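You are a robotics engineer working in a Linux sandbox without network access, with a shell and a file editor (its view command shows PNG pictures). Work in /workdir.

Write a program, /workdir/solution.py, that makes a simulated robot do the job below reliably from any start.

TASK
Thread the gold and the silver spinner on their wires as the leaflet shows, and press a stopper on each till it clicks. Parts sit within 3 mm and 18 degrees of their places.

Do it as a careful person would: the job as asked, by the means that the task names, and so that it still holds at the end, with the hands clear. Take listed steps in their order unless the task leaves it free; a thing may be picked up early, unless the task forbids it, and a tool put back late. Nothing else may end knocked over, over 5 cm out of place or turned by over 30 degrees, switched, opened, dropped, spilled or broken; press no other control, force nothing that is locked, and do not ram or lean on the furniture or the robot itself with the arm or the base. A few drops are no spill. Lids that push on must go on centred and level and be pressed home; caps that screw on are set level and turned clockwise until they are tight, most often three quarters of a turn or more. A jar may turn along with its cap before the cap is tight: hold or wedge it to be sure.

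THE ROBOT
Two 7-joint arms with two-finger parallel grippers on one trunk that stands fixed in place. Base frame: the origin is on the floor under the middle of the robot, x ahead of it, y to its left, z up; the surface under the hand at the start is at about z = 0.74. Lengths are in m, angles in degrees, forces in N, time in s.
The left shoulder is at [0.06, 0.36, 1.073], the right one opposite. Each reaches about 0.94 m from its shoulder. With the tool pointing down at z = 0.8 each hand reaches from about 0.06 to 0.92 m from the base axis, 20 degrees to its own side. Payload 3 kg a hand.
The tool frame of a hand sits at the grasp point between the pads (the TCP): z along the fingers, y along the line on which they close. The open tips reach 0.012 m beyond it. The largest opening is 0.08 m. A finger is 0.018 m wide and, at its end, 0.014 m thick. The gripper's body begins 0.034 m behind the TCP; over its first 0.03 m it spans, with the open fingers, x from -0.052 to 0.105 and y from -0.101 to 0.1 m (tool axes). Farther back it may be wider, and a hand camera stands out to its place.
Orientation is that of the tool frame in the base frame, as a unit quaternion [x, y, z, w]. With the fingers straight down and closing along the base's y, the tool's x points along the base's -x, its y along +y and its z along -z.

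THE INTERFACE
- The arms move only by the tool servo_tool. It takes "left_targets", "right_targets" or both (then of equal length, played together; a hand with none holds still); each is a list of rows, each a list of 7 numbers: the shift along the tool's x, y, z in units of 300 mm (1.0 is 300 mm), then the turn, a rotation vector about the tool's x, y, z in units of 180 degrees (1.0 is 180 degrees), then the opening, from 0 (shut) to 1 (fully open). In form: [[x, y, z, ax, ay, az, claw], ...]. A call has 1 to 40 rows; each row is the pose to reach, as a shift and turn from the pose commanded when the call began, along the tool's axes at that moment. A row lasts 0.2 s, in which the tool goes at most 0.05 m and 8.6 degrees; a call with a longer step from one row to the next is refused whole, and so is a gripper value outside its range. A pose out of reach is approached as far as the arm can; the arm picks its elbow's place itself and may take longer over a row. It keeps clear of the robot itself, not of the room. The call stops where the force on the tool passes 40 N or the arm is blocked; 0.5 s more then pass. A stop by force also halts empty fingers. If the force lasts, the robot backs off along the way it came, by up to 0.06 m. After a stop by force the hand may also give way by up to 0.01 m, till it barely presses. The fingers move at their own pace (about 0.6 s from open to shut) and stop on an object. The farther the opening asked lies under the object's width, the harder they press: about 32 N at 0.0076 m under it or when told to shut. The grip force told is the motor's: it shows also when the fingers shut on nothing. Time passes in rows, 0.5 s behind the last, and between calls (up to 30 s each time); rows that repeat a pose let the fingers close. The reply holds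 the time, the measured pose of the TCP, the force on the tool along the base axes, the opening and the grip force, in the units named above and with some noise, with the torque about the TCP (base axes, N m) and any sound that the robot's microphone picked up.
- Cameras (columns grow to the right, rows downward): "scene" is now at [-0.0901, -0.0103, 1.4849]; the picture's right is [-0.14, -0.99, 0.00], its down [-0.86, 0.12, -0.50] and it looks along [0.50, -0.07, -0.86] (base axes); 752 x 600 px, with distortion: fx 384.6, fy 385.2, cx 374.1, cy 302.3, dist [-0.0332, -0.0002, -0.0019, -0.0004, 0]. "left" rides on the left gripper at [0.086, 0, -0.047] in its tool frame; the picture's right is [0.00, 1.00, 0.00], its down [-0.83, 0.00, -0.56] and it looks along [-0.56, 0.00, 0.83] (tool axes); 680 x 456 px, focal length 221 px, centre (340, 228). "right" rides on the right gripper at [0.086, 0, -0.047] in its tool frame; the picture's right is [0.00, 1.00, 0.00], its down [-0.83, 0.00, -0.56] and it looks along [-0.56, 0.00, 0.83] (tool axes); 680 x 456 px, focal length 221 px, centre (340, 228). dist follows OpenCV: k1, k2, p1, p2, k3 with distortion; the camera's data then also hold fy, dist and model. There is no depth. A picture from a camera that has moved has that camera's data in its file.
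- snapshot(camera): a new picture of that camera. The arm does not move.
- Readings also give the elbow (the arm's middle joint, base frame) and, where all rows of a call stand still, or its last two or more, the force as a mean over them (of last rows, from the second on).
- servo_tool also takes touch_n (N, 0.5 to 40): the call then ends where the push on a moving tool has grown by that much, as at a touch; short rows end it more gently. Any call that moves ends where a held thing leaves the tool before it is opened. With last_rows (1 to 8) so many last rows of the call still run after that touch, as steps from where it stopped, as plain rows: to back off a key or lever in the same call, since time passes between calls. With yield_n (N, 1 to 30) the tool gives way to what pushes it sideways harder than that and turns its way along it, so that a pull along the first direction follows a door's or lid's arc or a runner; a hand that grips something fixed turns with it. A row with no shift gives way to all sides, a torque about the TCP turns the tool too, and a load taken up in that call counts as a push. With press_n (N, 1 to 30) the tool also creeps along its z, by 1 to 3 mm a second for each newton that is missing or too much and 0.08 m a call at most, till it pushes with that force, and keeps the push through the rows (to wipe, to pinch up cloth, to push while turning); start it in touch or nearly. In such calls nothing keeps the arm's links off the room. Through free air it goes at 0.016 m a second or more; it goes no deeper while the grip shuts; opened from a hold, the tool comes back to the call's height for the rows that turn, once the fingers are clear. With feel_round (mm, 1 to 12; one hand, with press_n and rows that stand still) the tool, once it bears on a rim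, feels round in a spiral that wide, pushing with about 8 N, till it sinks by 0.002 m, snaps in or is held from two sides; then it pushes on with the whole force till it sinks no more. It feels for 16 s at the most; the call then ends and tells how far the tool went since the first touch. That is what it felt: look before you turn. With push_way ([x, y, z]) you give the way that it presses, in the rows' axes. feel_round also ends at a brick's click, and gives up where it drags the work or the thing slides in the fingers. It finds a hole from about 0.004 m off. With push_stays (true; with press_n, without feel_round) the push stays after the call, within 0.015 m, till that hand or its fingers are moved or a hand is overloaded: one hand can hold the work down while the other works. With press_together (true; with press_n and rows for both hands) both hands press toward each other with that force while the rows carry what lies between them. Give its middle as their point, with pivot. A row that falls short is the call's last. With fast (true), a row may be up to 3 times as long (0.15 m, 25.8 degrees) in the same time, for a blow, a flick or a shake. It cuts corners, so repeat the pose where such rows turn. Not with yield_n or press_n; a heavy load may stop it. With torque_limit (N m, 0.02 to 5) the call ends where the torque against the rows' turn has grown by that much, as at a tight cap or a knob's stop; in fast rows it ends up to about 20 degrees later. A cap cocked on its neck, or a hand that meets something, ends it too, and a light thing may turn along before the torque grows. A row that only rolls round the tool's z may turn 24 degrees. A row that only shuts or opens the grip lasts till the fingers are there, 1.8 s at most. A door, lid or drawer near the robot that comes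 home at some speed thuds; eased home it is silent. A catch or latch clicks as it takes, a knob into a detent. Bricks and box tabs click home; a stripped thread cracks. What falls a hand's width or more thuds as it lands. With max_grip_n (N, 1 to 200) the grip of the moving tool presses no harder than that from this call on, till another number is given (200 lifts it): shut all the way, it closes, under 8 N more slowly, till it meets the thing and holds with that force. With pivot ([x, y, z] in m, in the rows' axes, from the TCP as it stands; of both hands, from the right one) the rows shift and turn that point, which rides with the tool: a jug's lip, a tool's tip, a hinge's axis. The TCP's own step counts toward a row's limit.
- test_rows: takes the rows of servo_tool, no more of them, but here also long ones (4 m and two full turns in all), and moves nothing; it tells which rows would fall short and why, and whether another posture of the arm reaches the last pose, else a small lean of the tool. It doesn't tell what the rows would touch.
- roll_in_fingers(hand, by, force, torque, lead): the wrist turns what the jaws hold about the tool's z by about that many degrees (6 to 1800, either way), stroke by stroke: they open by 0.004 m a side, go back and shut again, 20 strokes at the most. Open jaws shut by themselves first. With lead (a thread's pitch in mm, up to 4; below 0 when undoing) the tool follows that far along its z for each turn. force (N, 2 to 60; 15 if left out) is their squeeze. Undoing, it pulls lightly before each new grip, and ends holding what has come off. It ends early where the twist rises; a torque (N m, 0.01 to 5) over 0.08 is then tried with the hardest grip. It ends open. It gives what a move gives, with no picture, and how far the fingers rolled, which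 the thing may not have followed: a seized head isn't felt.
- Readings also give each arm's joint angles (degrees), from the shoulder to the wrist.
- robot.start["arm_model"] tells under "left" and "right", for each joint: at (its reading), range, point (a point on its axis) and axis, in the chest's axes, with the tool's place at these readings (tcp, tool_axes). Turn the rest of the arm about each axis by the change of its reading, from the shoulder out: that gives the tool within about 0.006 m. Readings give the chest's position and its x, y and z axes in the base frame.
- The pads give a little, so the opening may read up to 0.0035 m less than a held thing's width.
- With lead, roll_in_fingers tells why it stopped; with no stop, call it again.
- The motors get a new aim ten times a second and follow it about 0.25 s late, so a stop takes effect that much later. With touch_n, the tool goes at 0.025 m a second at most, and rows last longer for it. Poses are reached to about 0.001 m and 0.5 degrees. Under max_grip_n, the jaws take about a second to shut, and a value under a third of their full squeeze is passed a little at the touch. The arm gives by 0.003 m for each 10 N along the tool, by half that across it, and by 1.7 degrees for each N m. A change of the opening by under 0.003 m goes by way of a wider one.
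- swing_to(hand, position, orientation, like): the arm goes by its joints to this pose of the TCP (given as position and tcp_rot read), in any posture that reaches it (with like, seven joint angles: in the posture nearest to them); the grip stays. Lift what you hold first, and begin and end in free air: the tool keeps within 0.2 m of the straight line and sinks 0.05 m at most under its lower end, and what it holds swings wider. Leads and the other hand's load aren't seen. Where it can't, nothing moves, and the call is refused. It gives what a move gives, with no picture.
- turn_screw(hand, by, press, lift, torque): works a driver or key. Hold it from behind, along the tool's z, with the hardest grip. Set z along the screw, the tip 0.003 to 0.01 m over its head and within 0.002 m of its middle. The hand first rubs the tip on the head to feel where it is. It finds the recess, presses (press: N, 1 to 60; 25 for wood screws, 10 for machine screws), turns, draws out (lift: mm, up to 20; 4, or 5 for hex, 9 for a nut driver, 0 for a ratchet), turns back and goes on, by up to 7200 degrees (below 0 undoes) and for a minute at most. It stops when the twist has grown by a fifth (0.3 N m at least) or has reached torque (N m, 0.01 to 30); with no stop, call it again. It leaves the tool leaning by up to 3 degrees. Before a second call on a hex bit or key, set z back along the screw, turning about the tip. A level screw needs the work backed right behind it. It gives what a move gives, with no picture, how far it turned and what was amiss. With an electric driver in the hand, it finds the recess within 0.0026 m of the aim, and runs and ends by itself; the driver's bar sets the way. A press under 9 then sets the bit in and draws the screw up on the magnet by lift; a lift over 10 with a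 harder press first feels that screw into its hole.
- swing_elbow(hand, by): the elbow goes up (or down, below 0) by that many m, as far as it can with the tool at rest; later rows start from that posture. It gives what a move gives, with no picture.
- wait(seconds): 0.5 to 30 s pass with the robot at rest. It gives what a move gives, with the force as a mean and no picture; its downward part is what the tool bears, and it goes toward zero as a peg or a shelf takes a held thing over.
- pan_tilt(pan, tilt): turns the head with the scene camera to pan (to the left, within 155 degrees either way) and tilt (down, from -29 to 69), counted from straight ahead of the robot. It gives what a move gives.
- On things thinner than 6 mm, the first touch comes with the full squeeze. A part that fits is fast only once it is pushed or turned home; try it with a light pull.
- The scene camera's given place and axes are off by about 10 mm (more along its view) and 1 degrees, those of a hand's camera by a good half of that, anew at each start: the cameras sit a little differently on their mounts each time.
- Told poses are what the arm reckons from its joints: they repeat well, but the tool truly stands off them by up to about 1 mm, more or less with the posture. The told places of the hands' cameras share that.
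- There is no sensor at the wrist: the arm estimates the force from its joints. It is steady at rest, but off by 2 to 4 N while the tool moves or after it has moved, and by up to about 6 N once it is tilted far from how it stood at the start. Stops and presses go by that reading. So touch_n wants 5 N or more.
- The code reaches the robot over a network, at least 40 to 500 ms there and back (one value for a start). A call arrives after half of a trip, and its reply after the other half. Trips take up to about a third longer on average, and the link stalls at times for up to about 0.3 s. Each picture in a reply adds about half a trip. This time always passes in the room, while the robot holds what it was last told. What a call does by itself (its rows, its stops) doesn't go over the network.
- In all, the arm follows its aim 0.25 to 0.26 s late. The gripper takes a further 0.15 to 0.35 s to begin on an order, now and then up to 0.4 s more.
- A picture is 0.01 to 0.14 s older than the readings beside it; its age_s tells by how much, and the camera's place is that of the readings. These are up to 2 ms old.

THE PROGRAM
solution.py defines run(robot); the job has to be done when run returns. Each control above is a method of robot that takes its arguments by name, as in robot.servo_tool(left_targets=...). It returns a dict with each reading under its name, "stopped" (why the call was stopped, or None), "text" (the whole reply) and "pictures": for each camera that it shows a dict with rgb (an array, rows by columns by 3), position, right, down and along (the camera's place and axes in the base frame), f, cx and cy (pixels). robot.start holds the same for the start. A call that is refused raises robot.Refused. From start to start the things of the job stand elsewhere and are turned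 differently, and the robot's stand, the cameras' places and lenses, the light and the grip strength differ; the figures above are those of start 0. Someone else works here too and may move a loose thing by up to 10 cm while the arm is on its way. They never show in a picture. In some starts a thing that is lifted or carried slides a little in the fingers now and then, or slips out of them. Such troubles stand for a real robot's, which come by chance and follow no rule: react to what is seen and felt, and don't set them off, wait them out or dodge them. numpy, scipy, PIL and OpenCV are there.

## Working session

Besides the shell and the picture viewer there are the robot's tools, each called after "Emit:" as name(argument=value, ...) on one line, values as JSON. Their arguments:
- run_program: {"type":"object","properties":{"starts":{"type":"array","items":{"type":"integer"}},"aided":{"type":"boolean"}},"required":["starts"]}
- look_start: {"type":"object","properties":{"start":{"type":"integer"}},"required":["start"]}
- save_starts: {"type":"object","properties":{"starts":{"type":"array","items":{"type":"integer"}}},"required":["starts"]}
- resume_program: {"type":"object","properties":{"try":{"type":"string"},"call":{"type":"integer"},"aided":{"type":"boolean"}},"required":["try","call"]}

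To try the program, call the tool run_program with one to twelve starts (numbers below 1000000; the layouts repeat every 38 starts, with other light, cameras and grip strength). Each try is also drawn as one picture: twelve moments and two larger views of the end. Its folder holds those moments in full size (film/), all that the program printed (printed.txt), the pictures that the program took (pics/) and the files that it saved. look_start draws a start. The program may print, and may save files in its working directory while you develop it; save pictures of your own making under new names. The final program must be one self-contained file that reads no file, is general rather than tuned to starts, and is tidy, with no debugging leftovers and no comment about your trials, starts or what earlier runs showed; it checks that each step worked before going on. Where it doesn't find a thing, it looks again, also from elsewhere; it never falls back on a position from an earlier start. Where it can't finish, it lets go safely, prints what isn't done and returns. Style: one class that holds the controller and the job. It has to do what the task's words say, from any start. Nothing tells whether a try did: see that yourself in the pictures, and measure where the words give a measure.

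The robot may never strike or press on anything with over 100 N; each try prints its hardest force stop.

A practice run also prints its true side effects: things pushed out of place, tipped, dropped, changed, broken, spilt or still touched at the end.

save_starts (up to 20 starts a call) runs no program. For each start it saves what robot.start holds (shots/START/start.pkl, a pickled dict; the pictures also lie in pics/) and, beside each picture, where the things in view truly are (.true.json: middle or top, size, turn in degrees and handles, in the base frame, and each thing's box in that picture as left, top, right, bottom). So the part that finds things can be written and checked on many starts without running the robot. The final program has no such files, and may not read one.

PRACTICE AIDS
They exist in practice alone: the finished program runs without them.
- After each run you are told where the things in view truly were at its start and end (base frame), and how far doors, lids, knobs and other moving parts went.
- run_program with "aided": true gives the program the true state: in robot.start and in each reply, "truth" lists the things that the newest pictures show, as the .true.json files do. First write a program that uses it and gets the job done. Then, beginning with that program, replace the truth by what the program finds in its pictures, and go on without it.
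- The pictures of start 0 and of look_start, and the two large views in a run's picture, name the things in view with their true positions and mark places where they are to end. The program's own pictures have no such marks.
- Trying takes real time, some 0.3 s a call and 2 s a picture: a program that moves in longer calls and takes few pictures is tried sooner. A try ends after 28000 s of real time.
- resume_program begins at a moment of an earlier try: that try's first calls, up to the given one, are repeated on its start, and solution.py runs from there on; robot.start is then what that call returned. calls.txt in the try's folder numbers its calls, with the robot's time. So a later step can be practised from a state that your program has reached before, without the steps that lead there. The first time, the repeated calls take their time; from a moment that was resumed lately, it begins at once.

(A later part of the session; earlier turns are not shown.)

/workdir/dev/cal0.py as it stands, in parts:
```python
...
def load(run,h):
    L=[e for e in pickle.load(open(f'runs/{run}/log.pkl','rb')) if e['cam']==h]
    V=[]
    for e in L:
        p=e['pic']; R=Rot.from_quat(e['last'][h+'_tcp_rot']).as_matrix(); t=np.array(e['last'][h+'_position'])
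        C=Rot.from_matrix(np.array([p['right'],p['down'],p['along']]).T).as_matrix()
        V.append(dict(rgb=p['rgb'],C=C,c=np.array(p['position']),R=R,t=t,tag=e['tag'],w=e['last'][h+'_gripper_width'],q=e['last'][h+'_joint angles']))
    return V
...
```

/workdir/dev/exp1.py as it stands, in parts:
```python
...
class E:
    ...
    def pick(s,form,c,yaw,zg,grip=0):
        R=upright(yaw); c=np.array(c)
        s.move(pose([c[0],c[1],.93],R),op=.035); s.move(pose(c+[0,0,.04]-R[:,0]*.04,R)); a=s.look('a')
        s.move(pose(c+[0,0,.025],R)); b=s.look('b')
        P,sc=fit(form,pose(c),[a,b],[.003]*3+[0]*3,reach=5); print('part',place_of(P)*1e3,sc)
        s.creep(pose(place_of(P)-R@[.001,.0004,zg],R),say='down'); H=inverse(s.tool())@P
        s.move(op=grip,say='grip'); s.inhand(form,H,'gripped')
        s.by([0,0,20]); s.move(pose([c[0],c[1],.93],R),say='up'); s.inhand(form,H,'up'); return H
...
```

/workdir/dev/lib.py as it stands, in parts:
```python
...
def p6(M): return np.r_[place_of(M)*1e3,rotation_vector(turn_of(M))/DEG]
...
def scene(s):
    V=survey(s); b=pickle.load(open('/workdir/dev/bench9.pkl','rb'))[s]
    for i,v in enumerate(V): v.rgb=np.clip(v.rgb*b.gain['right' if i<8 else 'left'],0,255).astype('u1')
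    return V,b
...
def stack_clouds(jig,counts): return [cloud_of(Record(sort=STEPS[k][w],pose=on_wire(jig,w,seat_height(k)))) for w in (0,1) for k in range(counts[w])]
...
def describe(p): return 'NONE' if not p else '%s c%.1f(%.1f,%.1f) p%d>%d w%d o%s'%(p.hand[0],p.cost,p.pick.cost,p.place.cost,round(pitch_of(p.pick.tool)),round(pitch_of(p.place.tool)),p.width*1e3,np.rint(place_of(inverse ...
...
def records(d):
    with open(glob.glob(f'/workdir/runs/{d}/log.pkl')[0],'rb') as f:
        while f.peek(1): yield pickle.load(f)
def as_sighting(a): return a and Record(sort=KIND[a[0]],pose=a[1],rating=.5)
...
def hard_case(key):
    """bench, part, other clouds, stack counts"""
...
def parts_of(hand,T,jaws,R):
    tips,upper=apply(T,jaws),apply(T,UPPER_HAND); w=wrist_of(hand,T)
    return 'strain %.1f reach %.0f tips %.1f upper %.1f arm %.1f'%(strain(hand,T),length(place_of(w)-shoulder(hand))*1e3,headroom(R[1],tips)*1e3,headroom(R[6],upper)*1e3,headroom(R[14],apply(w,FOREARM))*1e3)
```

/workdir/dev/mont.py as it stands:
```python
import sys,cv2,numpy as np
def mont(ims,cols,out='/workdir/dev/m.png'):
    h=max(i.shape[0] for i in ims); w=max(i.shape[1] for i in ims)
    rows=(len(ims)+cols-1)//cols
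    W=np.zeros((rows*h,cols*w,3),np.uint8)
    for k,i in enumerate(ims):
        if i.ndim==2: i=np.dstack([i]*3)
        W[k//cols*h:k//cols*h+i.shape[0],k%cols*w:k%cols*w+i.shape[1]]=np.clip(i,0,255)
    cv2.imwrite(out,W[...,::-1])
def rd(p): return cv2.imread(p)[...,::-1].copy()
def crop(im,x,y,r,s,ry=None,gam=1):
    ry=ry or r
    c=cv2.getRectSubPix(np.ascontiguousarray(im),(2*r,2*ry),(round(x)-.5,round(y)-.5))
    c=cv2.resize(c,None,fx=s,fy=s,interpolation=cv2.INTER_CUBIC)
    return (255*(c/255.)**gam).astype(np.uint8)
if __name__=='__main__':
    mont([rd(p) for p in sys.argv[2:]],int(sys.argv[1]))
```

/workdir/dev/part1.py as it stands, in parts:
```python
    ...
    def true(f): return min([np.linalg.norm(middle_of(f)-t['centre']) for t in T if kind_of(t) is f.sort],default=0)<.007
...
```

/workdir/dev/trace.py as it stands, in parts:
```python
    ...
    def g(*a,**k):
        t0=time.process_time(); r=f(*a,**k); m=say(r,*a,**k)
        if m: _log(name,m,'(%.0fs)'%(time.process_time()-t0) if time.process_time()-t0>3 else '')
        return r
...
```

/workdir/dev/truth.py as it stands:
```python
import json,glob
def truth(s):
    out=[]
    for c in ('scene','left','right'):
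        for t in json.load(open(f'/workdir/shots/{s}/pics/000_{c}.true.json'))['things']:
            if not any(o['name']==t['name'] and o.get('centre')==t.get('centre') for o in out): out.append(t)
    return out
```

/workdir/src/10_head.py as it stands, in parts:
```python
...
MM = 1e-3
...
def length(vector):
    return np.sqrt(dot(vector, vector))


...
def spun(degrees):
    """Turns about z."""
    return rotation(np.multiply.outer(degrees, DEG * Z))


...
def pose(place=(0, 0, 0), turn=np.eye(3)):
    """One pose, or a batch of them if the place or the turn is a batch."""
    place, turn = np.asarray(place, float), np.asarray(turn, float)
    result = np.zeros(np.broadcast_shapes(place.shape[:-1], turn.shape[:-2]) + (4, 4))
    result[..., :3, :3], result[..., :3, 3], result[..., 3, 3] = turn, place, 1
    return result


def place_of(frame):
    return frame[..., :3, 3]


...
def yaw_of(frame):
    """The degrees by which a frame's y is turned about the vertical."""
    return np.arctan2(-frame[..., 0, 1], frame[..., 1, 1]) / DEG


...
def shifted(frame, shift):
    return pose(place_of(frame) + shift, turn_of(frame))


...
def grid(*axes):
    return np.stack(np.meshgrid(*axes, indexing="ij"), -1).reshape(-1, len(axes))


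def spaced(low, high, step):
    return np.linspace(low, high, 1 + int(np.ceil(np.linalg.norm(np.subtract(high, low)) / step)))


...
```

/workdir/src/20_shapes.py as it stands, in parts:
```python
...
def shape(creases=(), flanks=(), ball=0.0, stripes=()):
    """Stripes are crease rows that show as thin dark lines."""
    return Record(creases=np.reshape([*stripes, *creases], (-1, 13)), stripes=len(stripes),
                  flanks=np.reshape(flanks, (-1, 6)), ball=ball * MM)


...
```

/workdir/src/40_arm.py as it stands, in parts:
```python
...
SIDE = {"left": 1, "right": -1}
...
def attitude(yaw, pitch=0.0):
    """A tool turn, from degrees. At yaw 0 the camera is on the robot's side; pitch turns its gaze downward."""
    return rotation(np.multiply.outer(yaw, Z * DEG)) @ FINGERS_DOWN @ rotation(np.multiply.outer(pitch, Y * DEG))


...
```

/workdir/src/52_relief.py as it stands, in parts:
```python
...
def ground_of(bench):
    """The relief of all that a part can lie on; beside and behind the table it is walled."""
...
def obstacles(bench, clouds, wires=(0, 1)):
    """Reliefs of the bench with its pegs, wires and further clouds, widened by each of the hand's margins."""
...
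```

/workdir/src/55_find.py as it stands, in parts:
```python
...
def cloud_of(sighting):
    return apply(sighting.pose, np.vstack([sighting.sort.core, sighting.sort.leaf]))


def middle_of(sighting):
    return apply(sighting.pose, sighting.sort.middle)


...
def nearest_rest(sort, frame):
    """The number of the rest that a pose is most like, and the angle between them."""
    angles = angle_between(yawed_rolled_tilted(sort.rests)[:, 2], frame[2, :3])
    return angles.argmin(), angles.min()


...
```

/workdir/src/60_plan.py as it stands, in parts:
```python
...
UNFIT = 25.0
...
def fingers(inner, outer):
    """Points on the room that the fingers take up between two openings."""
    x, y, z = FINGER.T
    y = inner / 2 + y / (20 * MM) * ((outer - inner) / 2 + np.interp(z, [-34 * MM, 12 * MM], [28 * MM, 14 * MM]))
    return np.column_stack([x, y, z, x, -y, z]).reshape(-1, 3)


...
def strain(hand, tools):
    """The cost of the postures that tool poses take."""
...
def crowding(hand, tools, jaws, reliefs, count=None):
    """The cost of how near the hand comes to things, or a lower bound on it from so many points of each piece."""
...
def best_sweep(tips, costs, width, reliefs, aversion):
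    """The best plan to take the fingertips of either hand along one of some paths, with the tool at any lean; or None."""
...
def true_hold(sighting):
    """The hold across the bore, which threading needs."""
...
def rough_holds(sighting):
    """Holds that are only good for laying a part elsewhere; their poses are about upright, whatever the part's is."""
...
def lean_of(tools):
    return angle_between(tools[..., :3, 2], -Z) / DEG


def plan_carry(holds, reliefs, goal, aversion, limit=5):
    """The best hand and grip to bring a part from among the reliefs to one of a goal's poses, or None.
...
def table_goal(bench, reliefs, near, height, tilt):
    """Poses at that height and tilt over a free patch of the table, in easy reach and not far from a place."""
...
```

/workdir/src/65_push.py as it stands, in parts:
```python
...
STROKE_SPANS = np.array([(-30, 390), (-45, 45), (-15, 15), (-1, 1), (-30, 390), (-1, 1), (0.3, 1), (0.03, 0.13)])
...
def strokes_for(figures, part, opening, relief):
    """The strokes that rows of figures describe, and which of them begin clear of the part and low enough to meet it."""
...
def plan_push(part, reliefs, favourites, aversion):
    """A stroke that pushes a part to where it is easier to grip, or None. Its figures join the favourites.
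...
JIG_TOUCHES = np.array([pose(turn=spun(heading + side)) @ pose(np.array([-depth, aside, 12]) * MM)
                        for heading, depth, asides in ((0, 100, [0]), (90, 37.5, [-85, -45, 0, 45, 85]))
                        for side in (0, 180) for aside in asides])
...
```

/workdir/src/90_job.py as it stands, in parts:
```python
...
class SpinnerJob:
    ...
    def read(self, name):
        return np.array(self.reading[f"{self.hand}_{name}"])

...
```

```bash
cd /workdir && cat >> dev/lib.py <<'E'
def get(key):
    if key[0]=='h':
        s,name=key[1:].split(':'); b,L,cnt=pickle.load(open(f'/workdir/dev/cases/h{s}.pkl','rb')); b=Record(**b); b.ground=ground_of(b); L=[as_sighting(a) for a in L]
        f=[f for f in L if f.sort.name.startswith(name)][-1]; return b,f,[cloud_of(g) for g in L if g is not f],cnt
    return hard_case(key)
NOAV=lambda h,t:np.zeros(t.shape[:-2])
E
cat > dev/v38.py <<'E'
exec(open('/workdir/dev/lib.py').read())
for key in sys.argv[1:]:
    b,f,C,cnt=get(key); R=obstacles(b,C+stack_clouds(b.jig,cnt)); g=table_goal(b,R,place_of(f.pose),.02,0)
    print(key,middle_of(f)*1e3,'patch',place_of(g.poses[0])*1e3)
    free=Record(poses=pose(np.array([[.5,.3,.9],[.5,-.3,.9]])[:,None],spun(np.arange(0,360,15))).reshape(-1,4,4),costs=0,reliefs=R)
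    for H in ([true_hold(f)],rough_holds(f)[:1]):
        for G in (g,free):
            p=plan_carry(H,R,G,NOAV,UNFIT); print('  ',describe(p),p and parts_of(p.hand,p.pick.tool,fingers(p.width,p.pick.opening),R))
    yaw,pitch,off,up=grid(np.arange(0,360,5),spaced(-60,60,5),[-6,0,6],[0,6]).T
    T=shifted(pose(place_of(f.pose),attitude(yaw,pitch))@pose((np.outer(off,X)-9*Z)*MM),np.outer(up*MM,Z)); J=fingers(2*f.sort.radius,2*f.sort.radius+.006)
    for hand in SIDE:
        s=strain(hand,T); ok=np.flatnonzero(s<40); c=s[ok]+np.array([crowding(hand,T[i],J,R) for i in ok])
        for k in np.argsort(c)[:3]: i=ok[k]; print('     ',hand,'%.1f'%c[k],yaw[i],pitch[i],off[i],up[i],parts_of(hand,T[i],J,R))
E
OMP_NUM_THREADS=1 python dev/v38.py 031_start84:nickel:250 8:nickel h84:nickel 37:silver 3:gold 11:gold
```

```text
031_start84:nickel:250 [852.15   5.28 753.41] patch [612.96 -80.   760.  ]
   NONE None
   NONE None
   NONE None
   NONE None
      left 238.3 355.0 -25.0 -6.0 6.0 strain 18.2 reach 722 tips 15.4 upper -17.2 arm 115.5
      left 238.4 175.0 25.0 6.0 6.0 strain 18.3 reach 722 tips 15.4 upper -17.2 arm 115.5
      left 250.3 0.0 -25.0 -6.0 6.0 strain 30.2 reach 724 tips 15.4 upper -17.2 arm 102.6
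      right 286.3 60.0 -30.0 0.0 6.0 strain 22.1 reach 723 tips 9.4 upper -19.3 arm 92.7
      right 300.9 240.0 30.0 0.0 6.0 strain 36.7 reach 723 tips 9.4 upper -19.3 arm 92.7
      right 443.1 60.0 -30.0 0.0 0.0 strain 30.3 reach 724 tips 3.4 upper -25.3 arm 86.6
8:nickel [851.12   4.88 753.35] patch [612.89 -80.   760.  ]
   NONE None
   NONE None
   NONE None
   NONE None
      left 315.7 355.0 -25.0 -6.0 6.0 strain 14.8 reach 721 tips 15.4 upper -20.9 arm 115.4
      left 315.8 175.0 25.0 6.0 6.0 strain 14.9 reach 721 tips 15.4 upper -20.9 arm 115.4
      left 409.1 355.0 -20.0 6.0 6.0 strain 22.5 reach 723 tips 11.4 upper -24.4 arm 114.3
      right 398.2 60.0 -30.0 0.0 6.0 strain 16.6 reach 722 tips 9.4 upper -24.2 arm 32.3
      right 412.8 240.0 30.0 0.0 6.0 strain 31.2 reach 722 tips 9.4 upper -24.2 arm 32.3
      right 580.0 60.0 -30.0 0.0 0.0 strain 23.6 reach 723 tips 3.4 upper -30.2 arm 25.9
h84:nickel [846.34  27.7  747.06] patch [612.96 -80.   760.  ]
   NONE None
   NONE None
   NONE None
   NONE None
      left 108.8 0.0 -15.0 6.0 6.0 strain 30.0 reach 724 tips 6.3 upper -8.1 arm 50.6
      left 108.9 180.0 15.0 -6.0 6.0 strain 30.1 reach 724 tips 6.3 upper -8.1 arm 50.6
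      left 118.5 0.0 -20.0 -6.0 6.0 strain 16.4 reach 722 tips 9.2 upper -10.0 arm 46.1
      right 433.6 60.0 -30.0 6.0 6.0 strain 29.0 reach 724 tips 2.3 upper -24.9 arm 9.3
      right 547.6 60.0 -35.0 -6.0 6.0 strain 25.9 reach 723 tips 8.9 upper -29.0 arm 3.6
      right 650.8 60.0 -35.0 0.0 6.0 strain 11.3 reach 720 tips 3.5 upper -32.8 arm 20.3
37:silver [840.97 -15.41 742.38] patch [535.56 -80.   760.  ]
   NONE None
   NONE None
   NONE None
   NONE None
      left 374.3 350.0 -25.0 6.0 6.0 strain 38.9 reach 725 tips -2.7 upper 8.9 arm -15.1
      left 456.5 345.0 -25.0 6.0 6.0 strain 29.1 reach 724 tips -5.7 upper 7.5 arm -14.9
      left 630.5 340.0 -25.0 6.0 6.0 strain 24.2 reach 723 tips -7.7 upper -7.5 arm -15.6
      right 1017.2 25.0 -25.0 6.0 6.0 strain 4.3 reach 716 tips -9.7 upper -16.5 arm -20.6
      right 1183.2 20.0 -25.0 6.0 6.0 strain 4.4 reach 717 tips -6.7 upper -2.5 arm -32.7
      right 1272.2 205.0 25.0 -6.0 6.0 strain 5.3 reach 716 tips -9.7 upper -27.1 arm -20.6
3:gold [867.76  34.98 746.89] patch [573.45 -20.   760.  ]
   NONE None
   NONE None
   NONE None
   NONE None
      left 3.1 165.0 40.0 -6.0 6.0 strain 3.1 reach 710 tips 4.1 upper 11.1 arm 34.4
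      left 3.2 170.0 40.0 -6.0 6.0 strain 3.2 reach 711 tips 4.1 upper 11.1 arm 36.3
      left 3.3 160.0 40.0 -6.0 6.0 strain 3.3 reach 710 tips 4.1 upper 11.1 arm 34.2
      right 1475.6 200.0 40.0 -6.0 6.0 strain 39.1 reach 725 tips 4.1 upper 20.1 arm -41.3
      right 1542.2 180.0 55.0 -6.0 6.0 strain 39.9 reach 725 tips 2.0 upper -9.5 arm -40.8
      right 1553.5 190.0 45.0 -6.0 6.0 strain 32.2 reach 724 tips 3.3 upper 4.2 arm -42.6
11:gold [816.7  -13.25 744.33] patch [564.44 -30.   760.  ]
   NONE None
   NONE None
   NONE None
   NONE None
      left 0.4 195.0 45.0 0.0 6.0 strain 0.4 reach 689 tips 3.5 upper 13.4 arm 55.8
      left 0.4 195.0 45.0 6.0 6.0 strain 0.4 reach 691 tips 7.7 upper 17.6 arm 59.3
      left 0.4 195.0 45.0 6.0 0.0 strain 0.4 reach 692 tips 1.7 upper 11.6 arm 53.3
      right 0.5 170.0 40.0 6.0 6.0 strain 0.5 reach 693 tips 7.8 upper 16.6 arm 28.8
      right 0.5 170.0 35.0 0.0 6.0 strain 0.5 reach 696 tips 4.4 upper 17.0 arm 44.2
      right 0.5 165.0 40.0 6.0 6.0 strain 0.5 reach 698 tips 7.8 upper 9.6 arm 31.3
```

```bash
cd /workdir && python - <<'E'
import json,glob
for t in json.load(open(glob.glob('shots/8/pics/*scene.true.json')[0])):
    if 'jig' in str(t) or 'leaflet' in str(t): print(t)
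E
ls dev/exp*.py; cat dev/exp11.py; cat dev/exp10.py 2>/dev/null | head -40; ls runs | awk -F_ '{print $1}' | uniq -c | tr '\n' ' '
```

```text
dev/exp1.py
dev/exp10.py
dev/exp11.py
dev/exp2.py
dev/exp3.py
dev/exp4.py
dev/exp5.py
dev/exp6.py
dev/exp7.py
dev/exp8.py
dev/exp9.py
def _main(J):
    J.survey()
    for force,d,lean in ((12,(-30,0),20),(12,(25,0),20),(22,(-30,0),20),(15,(0,25),20),(15,(25,-25),28),(8,(-25,0),20)):
        jig=J.bench.jig; side=-np.sign(jig[0,1]); inward=-side*jig[:3,1]
        T=pose(apply(jig,np.array([0,side*26,25])*MM),attitude(np.arctan2(inward[1],inward[0])/DEG+180,lean))@pose(-12*MM*Z)
        if T[:3,2]@inward<0: T=pose(apply(jig,np.array([0,side*26,25])*MM),attitude(np.arctan2(inward[1],inward[0])/DEG+180,-lean))@pose(-12*MM*Z)
        jaws=fingers(.06,.06); T=shifted(T,(TABLE+.029-apply(T,jaws)[:,2].min())*Z); _log('tool',_p(T),strain(J.hand,T),crowding(J.hand,T,jaws,J.reliefs()))
        J.opening=.06; J.travel(shifted(T,.04*Z)); J.move(T,5*MM); J.creep(8*MM,MM,4)
        goal=shifted(J.tool(),np.array([*d,0])*MM); a=J.tool()
        J.play([*[J.tool()]*8,*way(J.hand,J.tool(),goal,2*MM),goal,goal],press_n=force,push_way=(-J.tool()[2,:3]).tolist())
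        _log('pressed',force,d,'hand moved',place_of(J.tool()-a)*1e3,J.read('wrist_force'),J.reading['text'][:0]); J.shift(.03*Z); J.place_jig(shifted(jig,np.array([*d,0])*MM/2)); J.seek_jig()
        _log('JIG moved',place_of(J.bench.jig-jig)*1e3,yaw_of(J.bench.jig)-yaw_of(jig),[t['centre'] for t in _truth['now'] if 'jig' in t['name']])
def _main(J):
    J.survey()
    for w in (0,1):
        sort=STEPS[4][w]; J.goal_on=lambda wire:wire_goal(J.bench.jig,wire,4,J.reliefs(wires=[1-wire]))
        for k in range(7):
            _log('=====',sort.name)
            try:
                part=J.locate(sort)
                if k==0 and J.choose_plan(part,w).deed!='push': break
                plan=J.approach(part,w)
                if plan.deed=='push': J.push(part,plan); continue
                _log('READY',plan.deed,plan.cost)
                if plan.deed=='lay': J.pick_up(part,plan); J.set_down(plan.place.tool); continue
                break
            except RuntimeError as e: _log('Setback',e); J.recover()
      1 002       1 004       1 005       4 006       2 007       1 008      12 009       1 010       1 011       2 012       1 013       1 014       2 015       1 016      12 017       8 018       5 019       1 020       1 021       6 022      12 023       2 024       6 025       6 026      12 027      12 028       1 029       4 030      12 031 
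```

```bash
cd /workdir && python - <<'E'
exec(open('/workdir/dev/lib.py').read())
for t,n,k in records('031_start84'):
    if t=='shot':
        print([x for x in k['truth'] if 'jig' in x['name']]); break
E
grep -n -B2 -A25 "def plan_shove\|def plan_slide\|def plan_drag" old/src_028/*.py | head -80; ls dev/jig*.py; head -30 dev/jig5.py dev/jig6.py
```

```text
[{'name': 'spinner jig', 'centre': [0.776, 0.001, 0.811], 'size': [0.2, 0.075, 0.143], 'yaw': -96.0, 'tilt': 0, 'foot_top_z': [0.74, 0.883]}]
old/src_028/65_push.py-114-
old/src_028/65_push.py-115-
old/src_028/65_push.py:116:def plan_shove(holds, goal, jig, slid, reliefs_after, aversion):
old/src_028/65_push.py-117-    """A plan to push the jig along by one end until its wires let the arm carry a part off to a goal; or None.
old/src_028/65_push.py-118-
old/src_028/65_push.py-119-    The jig has been slid so far already, and reliefs_after(slide) gives the reliefs for a further slide.
old/src_028/65_push.py-120-    """
old/src_028/65_push.py-121-    def costs_at_end(hand, tools):
old/src_028/65_push.py-122-        ends = shifted(tools, slide * jig[:3, 0])
old/src_028/65_push.py-123-        return aversion(hand, tools) + strain(hand, ends) + crowding(hand, ends, fingers(0, WIDE), after, 300)
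old/src_028/65_push.py-124-
old/src_028/65_push.py-125-    before, plans = reliefs_after(0), []
old/src_028/65_push.py-126-    for slide in spaced(-JIG_LEEWAY, JIG_LEEWAY, 8 * MM) - slid:
old/src_028/65_push.py-127-        heading, after = jig @ pose(turn=spun(180 * (slide < 0))), reliefs_after(slide)
old/src_028/65_push.py-128-        track = apply(heading, block((104, -38, 1), (104 + abs(slide) / MM, 38, 1), 2))
old/src_028/65_push.py-129-        tips = heading @ pose(np.array([-115, 0, 13]) * MM, attitude([0, 180]))
old/src_028/65_push.py-130-        carry = abs(slide) > 8 * MM and headroom(before[1], track) > 0 and plan_carry(holds, after, goal, aversion, UNFIT)
old/src_028/65_push.py-131-        if plan := carry and best_sweep(tips[:, None], [0, 0], 30 * MM, before, costs_at_end):
old/src_028/65_push.py-132-            plan.pick.cost, plan.slide = (plan.pick.cost + carry.pick.cost) / 3, slide
old/src_028/65_push.py-133-            plan.place.tool = shifted(plan.pick.tool, (abs(slide) + 6 * MM) * heading[:3, 0])
old/src_028/65_push.py-134-            plans.append(plan)
old/src_028/65_push.py-135-    return min(plans, key=lambda plan: plan.pick.cost, default=None)
old/src_028/65_push.py-136-
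old/src_028/65_push.py-137-
dev/jig0.py
dev/jig2.py
dev/jig3.py
dev/jig4.py
dev/jig5.py
dev/jig6.py
dev/jig7.py
dev/jig8.py
==> dev/jig5.py <==
exec(open('/workdir/dev/lib.py').read())
ims=[]
for key in sys.argv[1:]:
    b,f,C,cnt=hard_case(key)
    def RA(jig): c=with_jig(b,jig); return obstacles(c,C+stack_clouds(jig,cnt))
    R0=RA(b.jig); G=table_goal(b,R0,place_of(f.pose),.02,0); t0=time.time(); print(key,p6(f.pose)[:2],'jig',p6(b.jig)[[0,1,5]])
    im=cv2.applyColorMap(np.uint8(np.minimum(np.sqrt(R0[1].astype(float))*25,255)),cv2.COLORMAP_BONE)[...,::-1].copy(); im[cells(cloud_of(f))]=(255,0,0); c=cells(place_of(b.jig)); ims.append(label(im[c[0]-150:c[0]+250,c[1]-200:c[1]+200][::-1,::-1],key))
    for dx in (30,0,-15,-30,-44,-70):
        o=[]
        for dy in (70,44,30,15,0,-15,-30,-44,-70):
            if np.hypot(dx,dy)>45 and dx*dy: o.append('   '); continue
            R=RA(shifted(b.jig,np.array([dx,dy,0])*MM)); r=plan_carry(rough_holds(f)[:1]+[leaf_hold(f)]*(f.sort.family=='blade'),R,G,lambda h,t:0,UNFIT); o.append('%3.0f'%r.pick.cost if r else '  -')
        print('%4d'%dx,''.join(o),flush=True)
    print('%.0fs'%(time.time()-t0))
mont(ims,3)

==> dev/jig6.py <==
exec(open('/workdir/dev/lib.py').read())
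b,f,C,cnt=hard_case(sys.argv[1])
def RA(jig): c=with_jig(b,jig); return obstacles(c,C+stack_clouds(jig,cnt))
G=table_goal(b,RA(b.jig),place_of(f.pose),.02,0)
for dx,dy in eval(sys.argv[2]):
    R=RA(shifted(b.jig,np.array([dx,dy,0])*MM)); r=plan_carry([hold(spun_round(pose(middle_of(f))),.02)],R,G,lambda h,t:0,UNFIT); fav=[]
    st=plan_push(f,R,fav,lambda h,t:0); l=f.sort.family=='blade' and plan_carry([leaf_hold(f)],R,G,lambda h,t:0,UNFIT)
    print(dx,dy,'poke',describe(r),'leaf',describe(l),'push',st and (st.hand,round(st.pick.cost*3,1),st.pick.opening,fav[-1],p6(pushed(f,np.array([[st.pick.tool,st.place.tool]]),st.pick.opening,.5)[0,-1])[:2]),flush=True)
```

```bash
cd /workdir && OMP_NUM_THREADS=1 python dev/jig5.py 8:nickel h84:nickel; cat > dev/jig9.py <<'E'
exec(open('/workdir/dev/lib.py').read())
for key in sys.argv[1:]:
    b,f,C,cnt=get(key); R=obstacles(b,C+[cloud_of(f)]+stack_clouds(b.jig,cnt)); print(key)
    for touch in b.jig@JIG_TOUCHES:
        o=[]
        for width,yaws in ((MM,90),(MM,15),(.064,15)):
            t0=time.time(); back,yaw=grid([14,20,26],np.arange(0,360,yaws)).T; off=[0] if width<.01 else [-.046,.046]
            tips=(touch@pose(np.outer(-back*MM,X),attitude(yaw))@pose(np.outer(off,Y))[:,None]).reshape(-1,4,4)
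            p=best_sweep(tips[:,None],np.tile(back/20,len(off)),width,R,NOAV)
            o.append('%-28s'%('NONE' if not p else '%s c%.1f l%.0f y%.0f'%(p.hand[0],p.pick.cost,lean_of(p.pick.tool),yaw_of(p.pick.tool)))+'%.1fs'%(time.time()-t0))
        print('  ',np.rint(place_of(touch)[:2]*1e3),np.round(touch[:2,0],1),*o,flush=True)
E
OMP_NUM_THREADS=1 python dev/jig9.py 8:nickel h84:nickel
```

```text
8:nickel [851.12   4.88] jig [776.11   0.36 -95.72]
  30         -  -  -  -  -      
   0   -  -  -  -  -  -  -  -  -
 -15         -  -  -  -  -      
 -30        12  8  -  -  -      
 -44              19            
 -70               -            
24s
8:nickel
   [786. 100.] [-0.1 -1. ] l c2.6 l8 y-96              0.0s l c1.8 l0 y54               0.1s l c0.9 l0 y-96              0.2s
   [766. -99.] [0.1 1. ] r c1.8 l0 y84               0.0s r c1.6 l0 y114              0.1s r c0.9 l0 y84               0.2s
   [730. -80.] [ 1.  -0.1] r c1.9 l8 y-6               0.0s r c1.9 l8 y-6               0.2s r c0.9 l0 y-6               0.4s
   [734. -41.] [ 1.  -0.1] l c3.0 l16 y-6              0.0s l c3.0 l16 y-6              0.2s r c1.0 l0 y174              0.3s
   [739.   4.] [ 1.  -0.1] l c1.0 l0 y-6               0.0s l c1.0 l0 y-6               0.2s r c1.2 l0 y129              0.4s
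   [743.  49.] [ 1.  -0.1] l c3.3 l16 y-6              0.1s l c1.5 l0 y-36              0.2s l c1.1 l0 y-6               0.3s
   [747.  89.] [ 1.  -0.1] l c2.3 l11 y-6              0.1s l c1.2 l0 y9                0.1s l c1.1 l0 y-66              0.3s
   [822.  81.] [-1.   0.1] l c8.5 l11 y-6              0.1s l c8.5 l11 y-6              0.2s l c5.7 l0 y39               0.2s
   [818.  41.] [-1.   0.1] NONE                        0.1s NONE                        0.3s l c5.5 l11 y9               0.2s
   [813.  -3.] [-1.   0.1] NONE                        0.1s NONE                        0.2s NONE                        0.3s
   [809. -48.] [-1.   0.1] r c15.1 l24 y-6             0.1s r c8.4 l18 y11              0.2s r c5.3 l8 y9                0.3s
   [805. -88.] [-1.   0.1] r c4.9 l11 y-5              0.0s r c4.9 l11 y-5              0.1s r c1.5 l0 y144              0.2s
h84:nickel
   [790. 117.] [-0.2 -1. ] l c3.2 l16 y-103            0.0s l c1.8 l0 y46               0.1s l c0.9 l0 y-104             0.2s
   [742. -77.] [0.2 1. ] r c1.7 l0 y76               0.1s r c1.6 l0 y46               0.2s r c0.8 l0 y76               0.3s
   [709. -53.] [ 1.  -0.2] r c2.5 l8 y-14              0.0s r c2.5 l8 y-14              0.2s r c1.4 l0 y61               0.4s
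   [719. -15.] [ 1.  -0.2] l c3.2 l11 y-14             0.1s l c3.2 l16 y1               0.3s l c1.0 l0 y-14              0.4s
   [730.  29.] [ 1.  -0.2] l c1.0 l0 y-14              0.0s l c1.0 l0 y-14              0.2s l c1.1 l0 y-104             0.3s
   [741.  73.] [ 1.  -0.2] l c2.9 l11 y-14             0.0s l c1.5 l0 y-44              0.2s l c1.2 l0 y-149             0.4s
   [750. 111.] [ 1.  -0.2] l c2.5 l8 y-14              0.0s l c1.2 l0 y1                0.1s l c1.1 l0 y-74              0.3s
   [823.  93.] [-1.   0.2] l c7.8 l11 y-14             0.1s l c7.8 l11 y-14             0.2s l c7.3 l11 y16              0.2s
   [813.  55.] [-1.   0.2] NONE                        0.1s NONE                        0.4s l c8.0 l11 y0               0.4s
   [803.  11.] [-1.   0.2] NONE                        0.2s r c12.4 l25 y-177           0.3s r c8.7 l18 y17              0.4s
   [792. -33.] [-1.   0.2] r c10.0 l24 y-15            0.1s r c5.7 l18 y2               0.3s r c2.0 l0 y-14              0.4s
   [782. -72.] [-1.   0.2] r c3.3 l8 y-14              0.1s r c3.3 l8 y-14              0.2s r c1.4 l0 y136              0.3sTraceback (most recent call last):
  File "/workdir/dev/jig5.py", line 4, in <module>
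    b,f,C,cnt=hard_case(key)
              ~~~~~~~~~^^^^^
  File "<string>", line 110, in hard_case
ValueError: invalid literal for int() with base 10: 'h84'
```

```bash
cd /workdir && cat > dev/v39.py <<'E'
exec(open('/workdir/dev/lib.py').read())
for key in ('031_start96:silver:440','h96:silver'):
    b,f,C,cnt=get(key); R=obstacles(b,C+stack_clouds(b.jig,cnt))
    print(p6(f.pose),nearest_rest(f.sort,f.pose),cloud_of(f)[:,2].min(),cloud_of(f)[:,2].max())
    lots=np.random.default_rng(0); F=lots.uniform(*STROKE_SPANS.T,(3000,8)); P,u=strokes_for(F,f,.006,R[3]); print(u.mean())
    st=plan_push(f,R,[],NOAV); print(st and st.pick.cost*3)
E
OMP_NUM_THREADS=1 python dev/v39.py; sed -n 1,263p src/55_find.py
```

```text
[ 574.27   87.78  748.21    5.32 -107.81  -86.56] (np.int64(3), np.float64(0.16558918714345736)) 0.7439778338630767 0.7720454901460689
0.4063333333333333
None
[ 757.07  -91.89  747.87  -31.89  -30.64 -100.3 ] (np.int64(0), np.float64(0.07364989439087548)) 0.739591039813541 0.7550740542998375
0.312
1.5598932609676868
# ---------------------------------------------------------------- finding the parts
# A sighting holds a part's sort and pose, and a rating of how well the views bear it out.

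def cloud_of(sighting):
    return apply(sighting.pose, np.vstack([sighting.sort.core, sighting.sort.leaf]))


def middle_of(sighting):
    return apply(sighting.pose, sighting.sort.middle)


def over_ground(bench, points):
    """The places, straight over or under some points, at which a resting part's middle would be."""
    return points * [1, 1, 0] + np.multiply.outer(TABLE + (bench.ground[cells(points)] + 7.0) * MM, Z)


def find_spots(views, bench):
    """Places where most views agree that something small lies, the most striking first.

    Last come the boards' white labels, on which a pale part doesn't stand out.
    """
    xs, ys = spaced(-0.39, 0.39, 2 * MM), spaced(-0.59, 0.59, 2 * MM)
    points = over_ground(bench, apply(bench.table, grid(xs, ys, [0]))).reshape(len(xs), len(ys), 3)
    layers = []
    for view in views:
        colours = colours_at(view, points)
        colours[np.linalg.norm(points - place_of(view.camera), axis=-1) > 0.55] = np.nan
        nearest = ndimage.distance_transform_edt(np.isnan(colours[..., 0]), return_distances=False, return_indices=True)
        usual = cv2.medianBlur(np.uint8(np.nan_to_num(colours[tuple(nearest)])), 25)
        layers.append(np.linalg.norm(tint(colours) - tint(usual), axis=-1))
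    count = np.isfinite(layers).sum(0)
    agreed = np.take_along_axis(np.sort(layers, axis=0), count[None] * 2 // 5, axis=0)[0]
    contrast = cv2.GaussianBlur(np.nan_to_num(agreed) * (count > 1), (0, 0), 1.7)
    strokes = [cv2.line(np.zeros((33, 33), np.uint8), 16 - end, 16 + end, 1)
               for end in np.rint(16 * spun(np.arange(0, 180, 7.5))[:, :2, 0]).astype(int)]
    contrast -= np.max([cv2.morphologyEx(contrast, cv2.MORPH_OPEN, stroke) for stroke in strokes], axis=0)
    along, behind, _ = np.moveaxis(apply(inverse(bench.leaflet), points), -1, 0)
    in_reach = np.min([length(points - shoulder(hand)) for hand in SIDE], axis=0) < 1.0
    possible = in_reach & ((behind < -4 * MM) | (np.abs(along) > 216 * MM))
    peaks = (contrast == cv2.dilate(contrast, np.ones((7, 7)))) & (contrast > 0.05) & possible
    labels = np.vstack(apply(np.array(bench.boards), grid(spaced(-36, 36, 12), [-79], [0]) * MM))
    return np.vstack([points[peaks][np.argsort(-contrast[peaks])[:60]], over_ground(bench, labels)])


def shows(view, points, ground):
    """Whether most of some points are in a view's picture, with no ground in the way."""
    points = np.atleast_2d(points)
    rays = np.linspace(points + 2 * MM * Z, place_of(view.camera), 100, axis=1)
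    return np.mean(in_picture(view, points) & (headroom(ground, rays) > 0)) > 0.6


def nearest_windows(views, centre, radius, count, ground):
    """Windows on a place from the closest views that show it."""
    showing = [view for view in views if shows(view, centre, ground)]
    showing.sort(key=lambda view: length(place_of(view.camera) - centre))
    return windows(showing[:count], centre, radius)


def clear_views(sighting, views, ground):
    return [view for view in views if shows(view, apply(sighting.pose, sighting.sort.inside), ground)]


def tints_at(points, centre, radius, views):
    """The tints of points, with their lightness counted from that of a circle round them."""
    return np.nanmedian([tint(colours_at(view, points)) - np.nanmedian(tint(colours_at(view, centre + circle(radius, 16)))[:, 0]) * X
                         for view in views], axis=0)


def off_colour(sort, tints, evenly_lit=True):
    """The squared distance of tints from a sort's, in units of their usual spread; lightness tells in even light alone."""
    spread = ([0.15 if evenly_lit else np.inf, 0.1, 0.14] + 0.15 * np.abs(sort.colour)) * (1 + sort.gleam * np.array([1.5, 0, 0.3]))
    return np.nan_to_num(np.sum(((tints - sort.colour) / spread) ** 2, axis=-1), nan=50)


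def bore_evidence(sort, frames, views):
    """How dark the bore shows where a batch of poses puts it; below zero if it ought to show and doesn't."""
    total = np.zeros(len(frames))
    for view, end in itertools.product(views, sort.mouths):
        hole, lip = (tint(colours_at(view, apply(frames, circle(radius * MM, 8) + end * (sort.half - depth * MM) * Z)))[..., 0]
                     for radius, depth in ((0.8, 0.7), (3.3, 0.2)))
        facing = end * np.sum(frames[:, :3, 2] * unit(place_of(view.camera) - place_of(frames)), axis=1)
        total += np.clip(2.5 * facing - 0.6, 0, 1) * np.nan_to_num(np.tanh(np.percentile(lip, 35, axis=1) - hole.mean(1)) - 0.15)
    return total


def bore_turned(sort, frame, views, within=90):
    """A bead's pose, leant by up to so many degrees to where its bore shows best, and the evidence for that."""
    leans = square(within, within / 15)
    frames = frame @ pose(turn=rotation(leans[length(leans) <= within] * DEG))
    evidence = bore_evidence(sort, frames, views)
    return frames[evidence.argmax()], evidence.max()


def rest_poses(sort, places, angles, ground):
    """Poses in which a part lies with its middle over these places, turned by rows of yaw, roll and tilt (in degrees)."""
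    frames = (pose(places, yawed_rolled_tilted(angles)) @ pose(-sort.middle)).reshape(-1, 4, 4)
    on_core = np.hypot(*sort.outside[:, :2].T) < sort.radius + MM
    lifts = TABLE + ground[cells(place_of(frames))] * MM - apply(frames, sort.outside[on_core])[..., 2].min(1)
    leaf = clearances(ground, apply(frames, sort.outside[~on_core]))
    return shifted(frames, np.outer(np.clip(-leaf.min(1, initial=1), lifts, lifts + 10 * MM), Z))


def on_peg(frame, bench):
    return length((peg_tops(bench) - place_of(frame))[:, :2]).min() < 5 * MM


def rated(sort, frame, views, evenly_lit=True):
    colour = np.nanmedian(tints_at(apply(frame, sort.inside), apply(frame, sort.middle), sort.extent + 8 * MM, views), axis=0)
    rating = score(sort.shape, frame[None], views)[0] - 0.02 * off_colour(sort, colour, evenly_lit)
    return Record(sort=sort, pose=frame, rating=rating)


def hovering(sort, frame, ground):
    """How far a pose has a part over the ground; below zero, how far it has it sunk."""
    outside = apply(frame, sort.outside)
    sunk = TABLE + ground[cells(outside)].min() * MM - outside[:, 2].min()
    return -sunk if sunk > 0 else max(headroom(ground, outside) - MM, 0)


def nearest_rest(sort, frame):
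    """The number of the rest that a pose is most like, and the angle between them."""
    angles = angle_between(yawed_rolled_tilted(sort.rests)[:, 2], frame[2, :3])
    return angles.argmin(), angles.min()


def unrest(sort, frame, ground):
    """How much it counts against a pose that the part couldn't stay in it."""
    height = frame[2, 3] - TABLE - ground[cells(apply(frame, sort.outside))].max() * MM
    aloft = max(abs(hovering(sort, frame, ground)) - 2 * MM, height - 14 * MM, 0)
    return 0.02 * aloft / MM + max(nearest_rest(sort, frame)[1] - 19 * DEG, 0) / 2


def fit_at_rest(sort, rest, spot, views, ground, spread):
    """The pose and score of a part that lies at one of its rests within spread of a spot.

    A blade may also lean on something, and is sought a second time closely round the first find.
    """
    closest = min(views, key=lambda view: project(view, spot)[1])
    pixel, ray = project(closest, spot)[1] / closest.f, spot - place_of(closest.camera)
    step, is_blade = sort.extent / 6 + MM, sort.family == "blade"
    slack = np.array([4 * MM, 4 * MM, *((3 * MM, 0.3, 0.3) if is_blade else (0.6 * MM, 0, 0)), 0.2])
    leans = rest + BLADE_LEANS[:None if is_blade and not rest[1] else 1, None]
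    angles = np.vstack(leans + np.outer(np.arange(0, 360, 15 if rest[2] % 180 else 360), X))
    guesses = rest_poses(sort, spot + square(spread, step)[:, None], angles, ground)
    frame, quality = fit(sort.shape, guesses, views, slack, reach=max(0.6 * step / pixel, 1.5), keep=40)
    if is_blade:
        angles = np.vstack(leans + np.outer(yaw_of(turn_of(frame) @ yawed_rolled_tilted(rest).T) + spaced(-16, 16, 4), X))
        guesses = rest_poses(sort, apply(frame, sort.middle) + square(3 * MM, 1.5 * MM)[:, None], angles, ground)
        frame, quality = fit(sort.shape, [frame, *guesses], views, slack, reach=max(MM / pixel, 1.5), keep=20)
    grounded = frame, quality
    for _ in range(2 * is_blade):
        if abs(lift := hovering(sort, grounded[0], ground)) > 0.5 * MM:
            grounded = fit(sort.shape, shifted(grounded[0], -lift * ray / ray[2]), views, slack * [1, 1, 0, 1, 1, 1], reach=2)
    return grounded if grounded[1] > quality - 0.05 else (frame, quality)


def sight(sort, spot, views, bench, spread):
    """The best sighting of a resting part within spread of a spot."""
    options = []
    for number, rest in enumerate(sort.rests):
        if rest[1] and max(option[0] for option in options) > 0.38:
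            break
        frame, quality = fit_at_rest(sort, rest, spot, views, bench.ground, spread)
        doubt = unrest(sort, frame, bench.ground) + 0.05 * bool(rest[1])
        bore = bore_evidence(sort, frame[None], views)[0] / len(views) * (sort.family != "blade")
        weakest = min(score(sort.shape, frame[None], [view])[0] for view in views)
        options.append(((quality + weakest + bore) / 2 - doubt + 0.04 * (number == 0), frame, doubt))
    _, frame, doubt = max(options, key=lambda option: option[0])
    if sort.family == "bead" and not on_peg(frame, bench):
        rolled, evidence = bore_turned(sort, frame, views)
        doubt -= 0.15 * max(evidence / len(views) - 0.3, 0)
        frame = rolled if angle_between(rolled[:3, 2], Z) > 18 * DEG else frame
    sighting = rated(sort, frame, views)
    return altered(sighting, rating=sighting.rating - doubt)


def in_doubt(sighting, views, bench):
    """Whether it takes a look from another side to tell how a resting part lies."""
    sort, tilted = sighting.sort, sighting.pose[2, 2] < 0.95
    bore_tells = (sort.family == "bead" and not on_peg(sighting.pose, bench)) or (sort.family == "stopper" and tilted)
    return (len(clear_views(sighting, views, bench.ground)) < 2 or (tilted and len(views) < 4)
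            or (bore_tells and bore_evidence(sort, sighting.pose[None], views)[0] < 0.35))


def sight_on_wire(step, wire, jig, views):
    """The best sighting of a step's part on its wire, from a little under its seat to well over it."""
    sort = STEPS[step][wire]
    heights, spins = grid(seat_height(step) + spaced(-3, 15, 1.5) * MM, np.arange(0, 360, 5 if len(sort.leaf) else 360)).T
    near = windows(views, place_of(on_wire(jig, wire, heights.mean())), 2 * sort.extent + 20 * MM)
    slack = [0.3 * MM, 0.3 * MM, 2 * MM, 0.02, 0.02, 0.1]
    droop = pose(turn=rotation(DROOP * (step == BLADE_STEP) * Y))
    frame, _ = fit(sort.shape, on_wire(jig, wire, heights, spins) @ droop, near, slack, reach=2)
    return rated(sort, frame, near, evenly_lit=False)


def sight_in_hand(held, view, slide, pitch):
    """Fits a sighting in the tool frame to a view, given how far it may have slid and turned (in degrees)."""
    sort, ray = held.sort, unit((place_of(held.pose) - place_of(inverse(view.tool) @ view.camera)) * [1, 0, 1])
    axes = pose(place_of(held.pose), np.column_stack([ray, Y, np.cross(ray, Y)]))
    own = inverse(axes) @ held.pose
    near = windows([altered(view, camera=inverse(view.tool @ axes) @ view.camera)], apply(own, sort.middle),
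                   sort.extent + 15 * MM)
    spin = pitch * (sort.family == "blade")
    slides, pitches, spins = grid(spaced(-slide, slide, MM), spaced(-pitch, pitch, 10), spaced(-spin, spin, 2.5)).T
    guesses = pose(np.outer(slides, Z), rotation(np.outer(pitches, Y) * DEG)) @ own @ pose(turn=spun(spins))
    frame, rating = fit(sort.detail, guesses, near, [0, 0.3 * MM, 0.2 * MM, 0.01, 0.004 * pitch, 0.01], reach=1.5)
    frame = axes @ frame
    return altered(held, pose=shifted(frame, -frame[1, 3] * Y), rating=rating)


def overlap(one, other):
    """Whether two sightings claim the same room."""
    first, second = (apply(sighting.pose, sighting.sort.inside) for sighting in (one, other))
    return np.linalg.norm(first[:, None, :2] - second[:, :2], axis=-1).min() < 2 * MM or (
        np.linalg.norm((place_of(one.pose) - place_of(other.pose))[:2]) < 7 * MM)


def times_refuted(sighting, refuted):
    return sum(old.sort is sighting.sort and overlap(old, sighting) for old in refuted)


def sightings_at(spot, sorts, views, bench):
    """What may lie at a spot: sightings of the sorts whose colour is there, if in plain view and off the wires."""
    near = nearest_windows(views, spot, 45 * MM, 4, bench.ground)
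    wires = apply(bench.jig, [-WIRE_X * X, WIRE_X * X])
    if len(near) > 1:
        tints = tints_at(spot + grid(*[spaced(-6, 6, 3)] * 2, [0, 6]) * MM, spot, 25 * MM, near)
        for sort in sorts:
            if off_colour(sort, tints).min() < 6:
                seen = sight(sort, spot, near, bench, 4 * MM + 0.65 * sort.extent)
                if clear_views(seen, near, bench.ground)[1:] and length((wires - middle_of(seen))[:, :2]).min() > 11 * MM:
                    yield seen


def find_parts(sorts, views, bench, refuted, known=(), place=None):
    """The known sightings and more, for as many of the sorts as show anywhere or, plainly, round a place.

    Refuted sightings count against their like.
    """
    def merit(sighting):
        return sighting.rating - 0.07 * times_refuted(sighting, refuted)

    def choose(least):
        wanted, found = list(sorts), list(known)
        for sighting in sorted(candidates, key=lambda sighting: -merit(sighting) - 8 * sighting.sort.extent):
            places = [k for k, sort in enumerate(wanted) if sort is sighting.sort]
            if places and merit(sighting) > least and not any(overlap(sighting, other) for other in found):
                del wanted[places[0]]
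                found.append(sighting)
        return found, {sort.name: sort for sort in wanted}.values()

    sheet = apply(bench.leaflet, grid([-212, 212], [0], [30, 322]) @ np.array([X, Y, LEAFLET_UP]) * MM)
    views = [altered(view, hidden=view.hidden | covered(view, sheet)) for view in views]
    candidates, spots = [], find_spots(views, bench)
    if place is not None:
        spots = [over_ground(bench, place), *spots[length((spots - place)[:, :2]) < 0.2]]
    for spot in spots:
        sure, open_sorts = choose(0.5)
        if open_sorts and all(length((cloud_of(sighting) - spot)[:, :2]).min() > 3 * MM for sighting in sure):
            candidates += sightings_at(spot, open_sorts, views, bench)
    return choose(0.22 if place is None else 0.27)[0]
```

```bash
cd /workdir && cat > dev/v40.py <<'E'
exec(open('/workdir/dev/lib.py').read())
N=0
for d in sorted(glob.glob('runs/02[0-8]_*')+glob.glob('runs/03*')):
    last={}; ev=[]; N+=1; prev=None
    txt=open(d+'/out.txt').read().split('\n')
    for i,l in enumerate(txt):
        if "isn't where" in l or 'jig has been' in l:
            p=txt[i-1]
            if 'TRUE err' in p and 'sight' in p:
                a=np.array(p.split('[')[1].split(']')[0].split(),float); e=np.array(p.split('[')[2].split(']')[0].split(),float)
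                if 12<length(e)<130: print(os.path.basename(d),l[13:30],a[:2],'->',(a-e)[:3].round(),'%.0f'%length(e))
            elif 'jig' in l: print(os.path.basename(d),'jig')
print(N)
E
OMP_NUM_THREADS=1 python dev/v40.py
```

```text
Traceback (most recent call last):
  File "/workdir/dev/v40.py", line 5, in <module>
    txt=open(d+'/out.txt').read().split('\n')
        ~~~~^^^^^^^^^^^^^^
FileNotFoundError: [Errno 2] No such file or directory: 'runs/020_start13/out.txt'
```

```bash
cd /workdir; ls; wc -l src/*.py; ls runs | tail -15
```

```text
dev
old
pics
runs
shots
solution.py
src
start0
   113 src/10_head.py
   112 src/20_shapes.py
    25 src/25_kit.py
   103 src/27_parts.py
   146 src/30_vision.py
    94 src/35_camera.py
    56 src/40_arm.py
    91 src/50_scene.py
    60 src/52_relief.py
   263 src/55_find.py
   255 src/60_plan.py
   178 src/65_push.py
   638 src/90_job.py
  2134 total
030_start43
030_start46
030_start8
031_start111
031_start76
031_start78
031_start80
031_start82
031_start83
031_start84
031_start87
031_start89
031_start92
031_start96
031_start98
```

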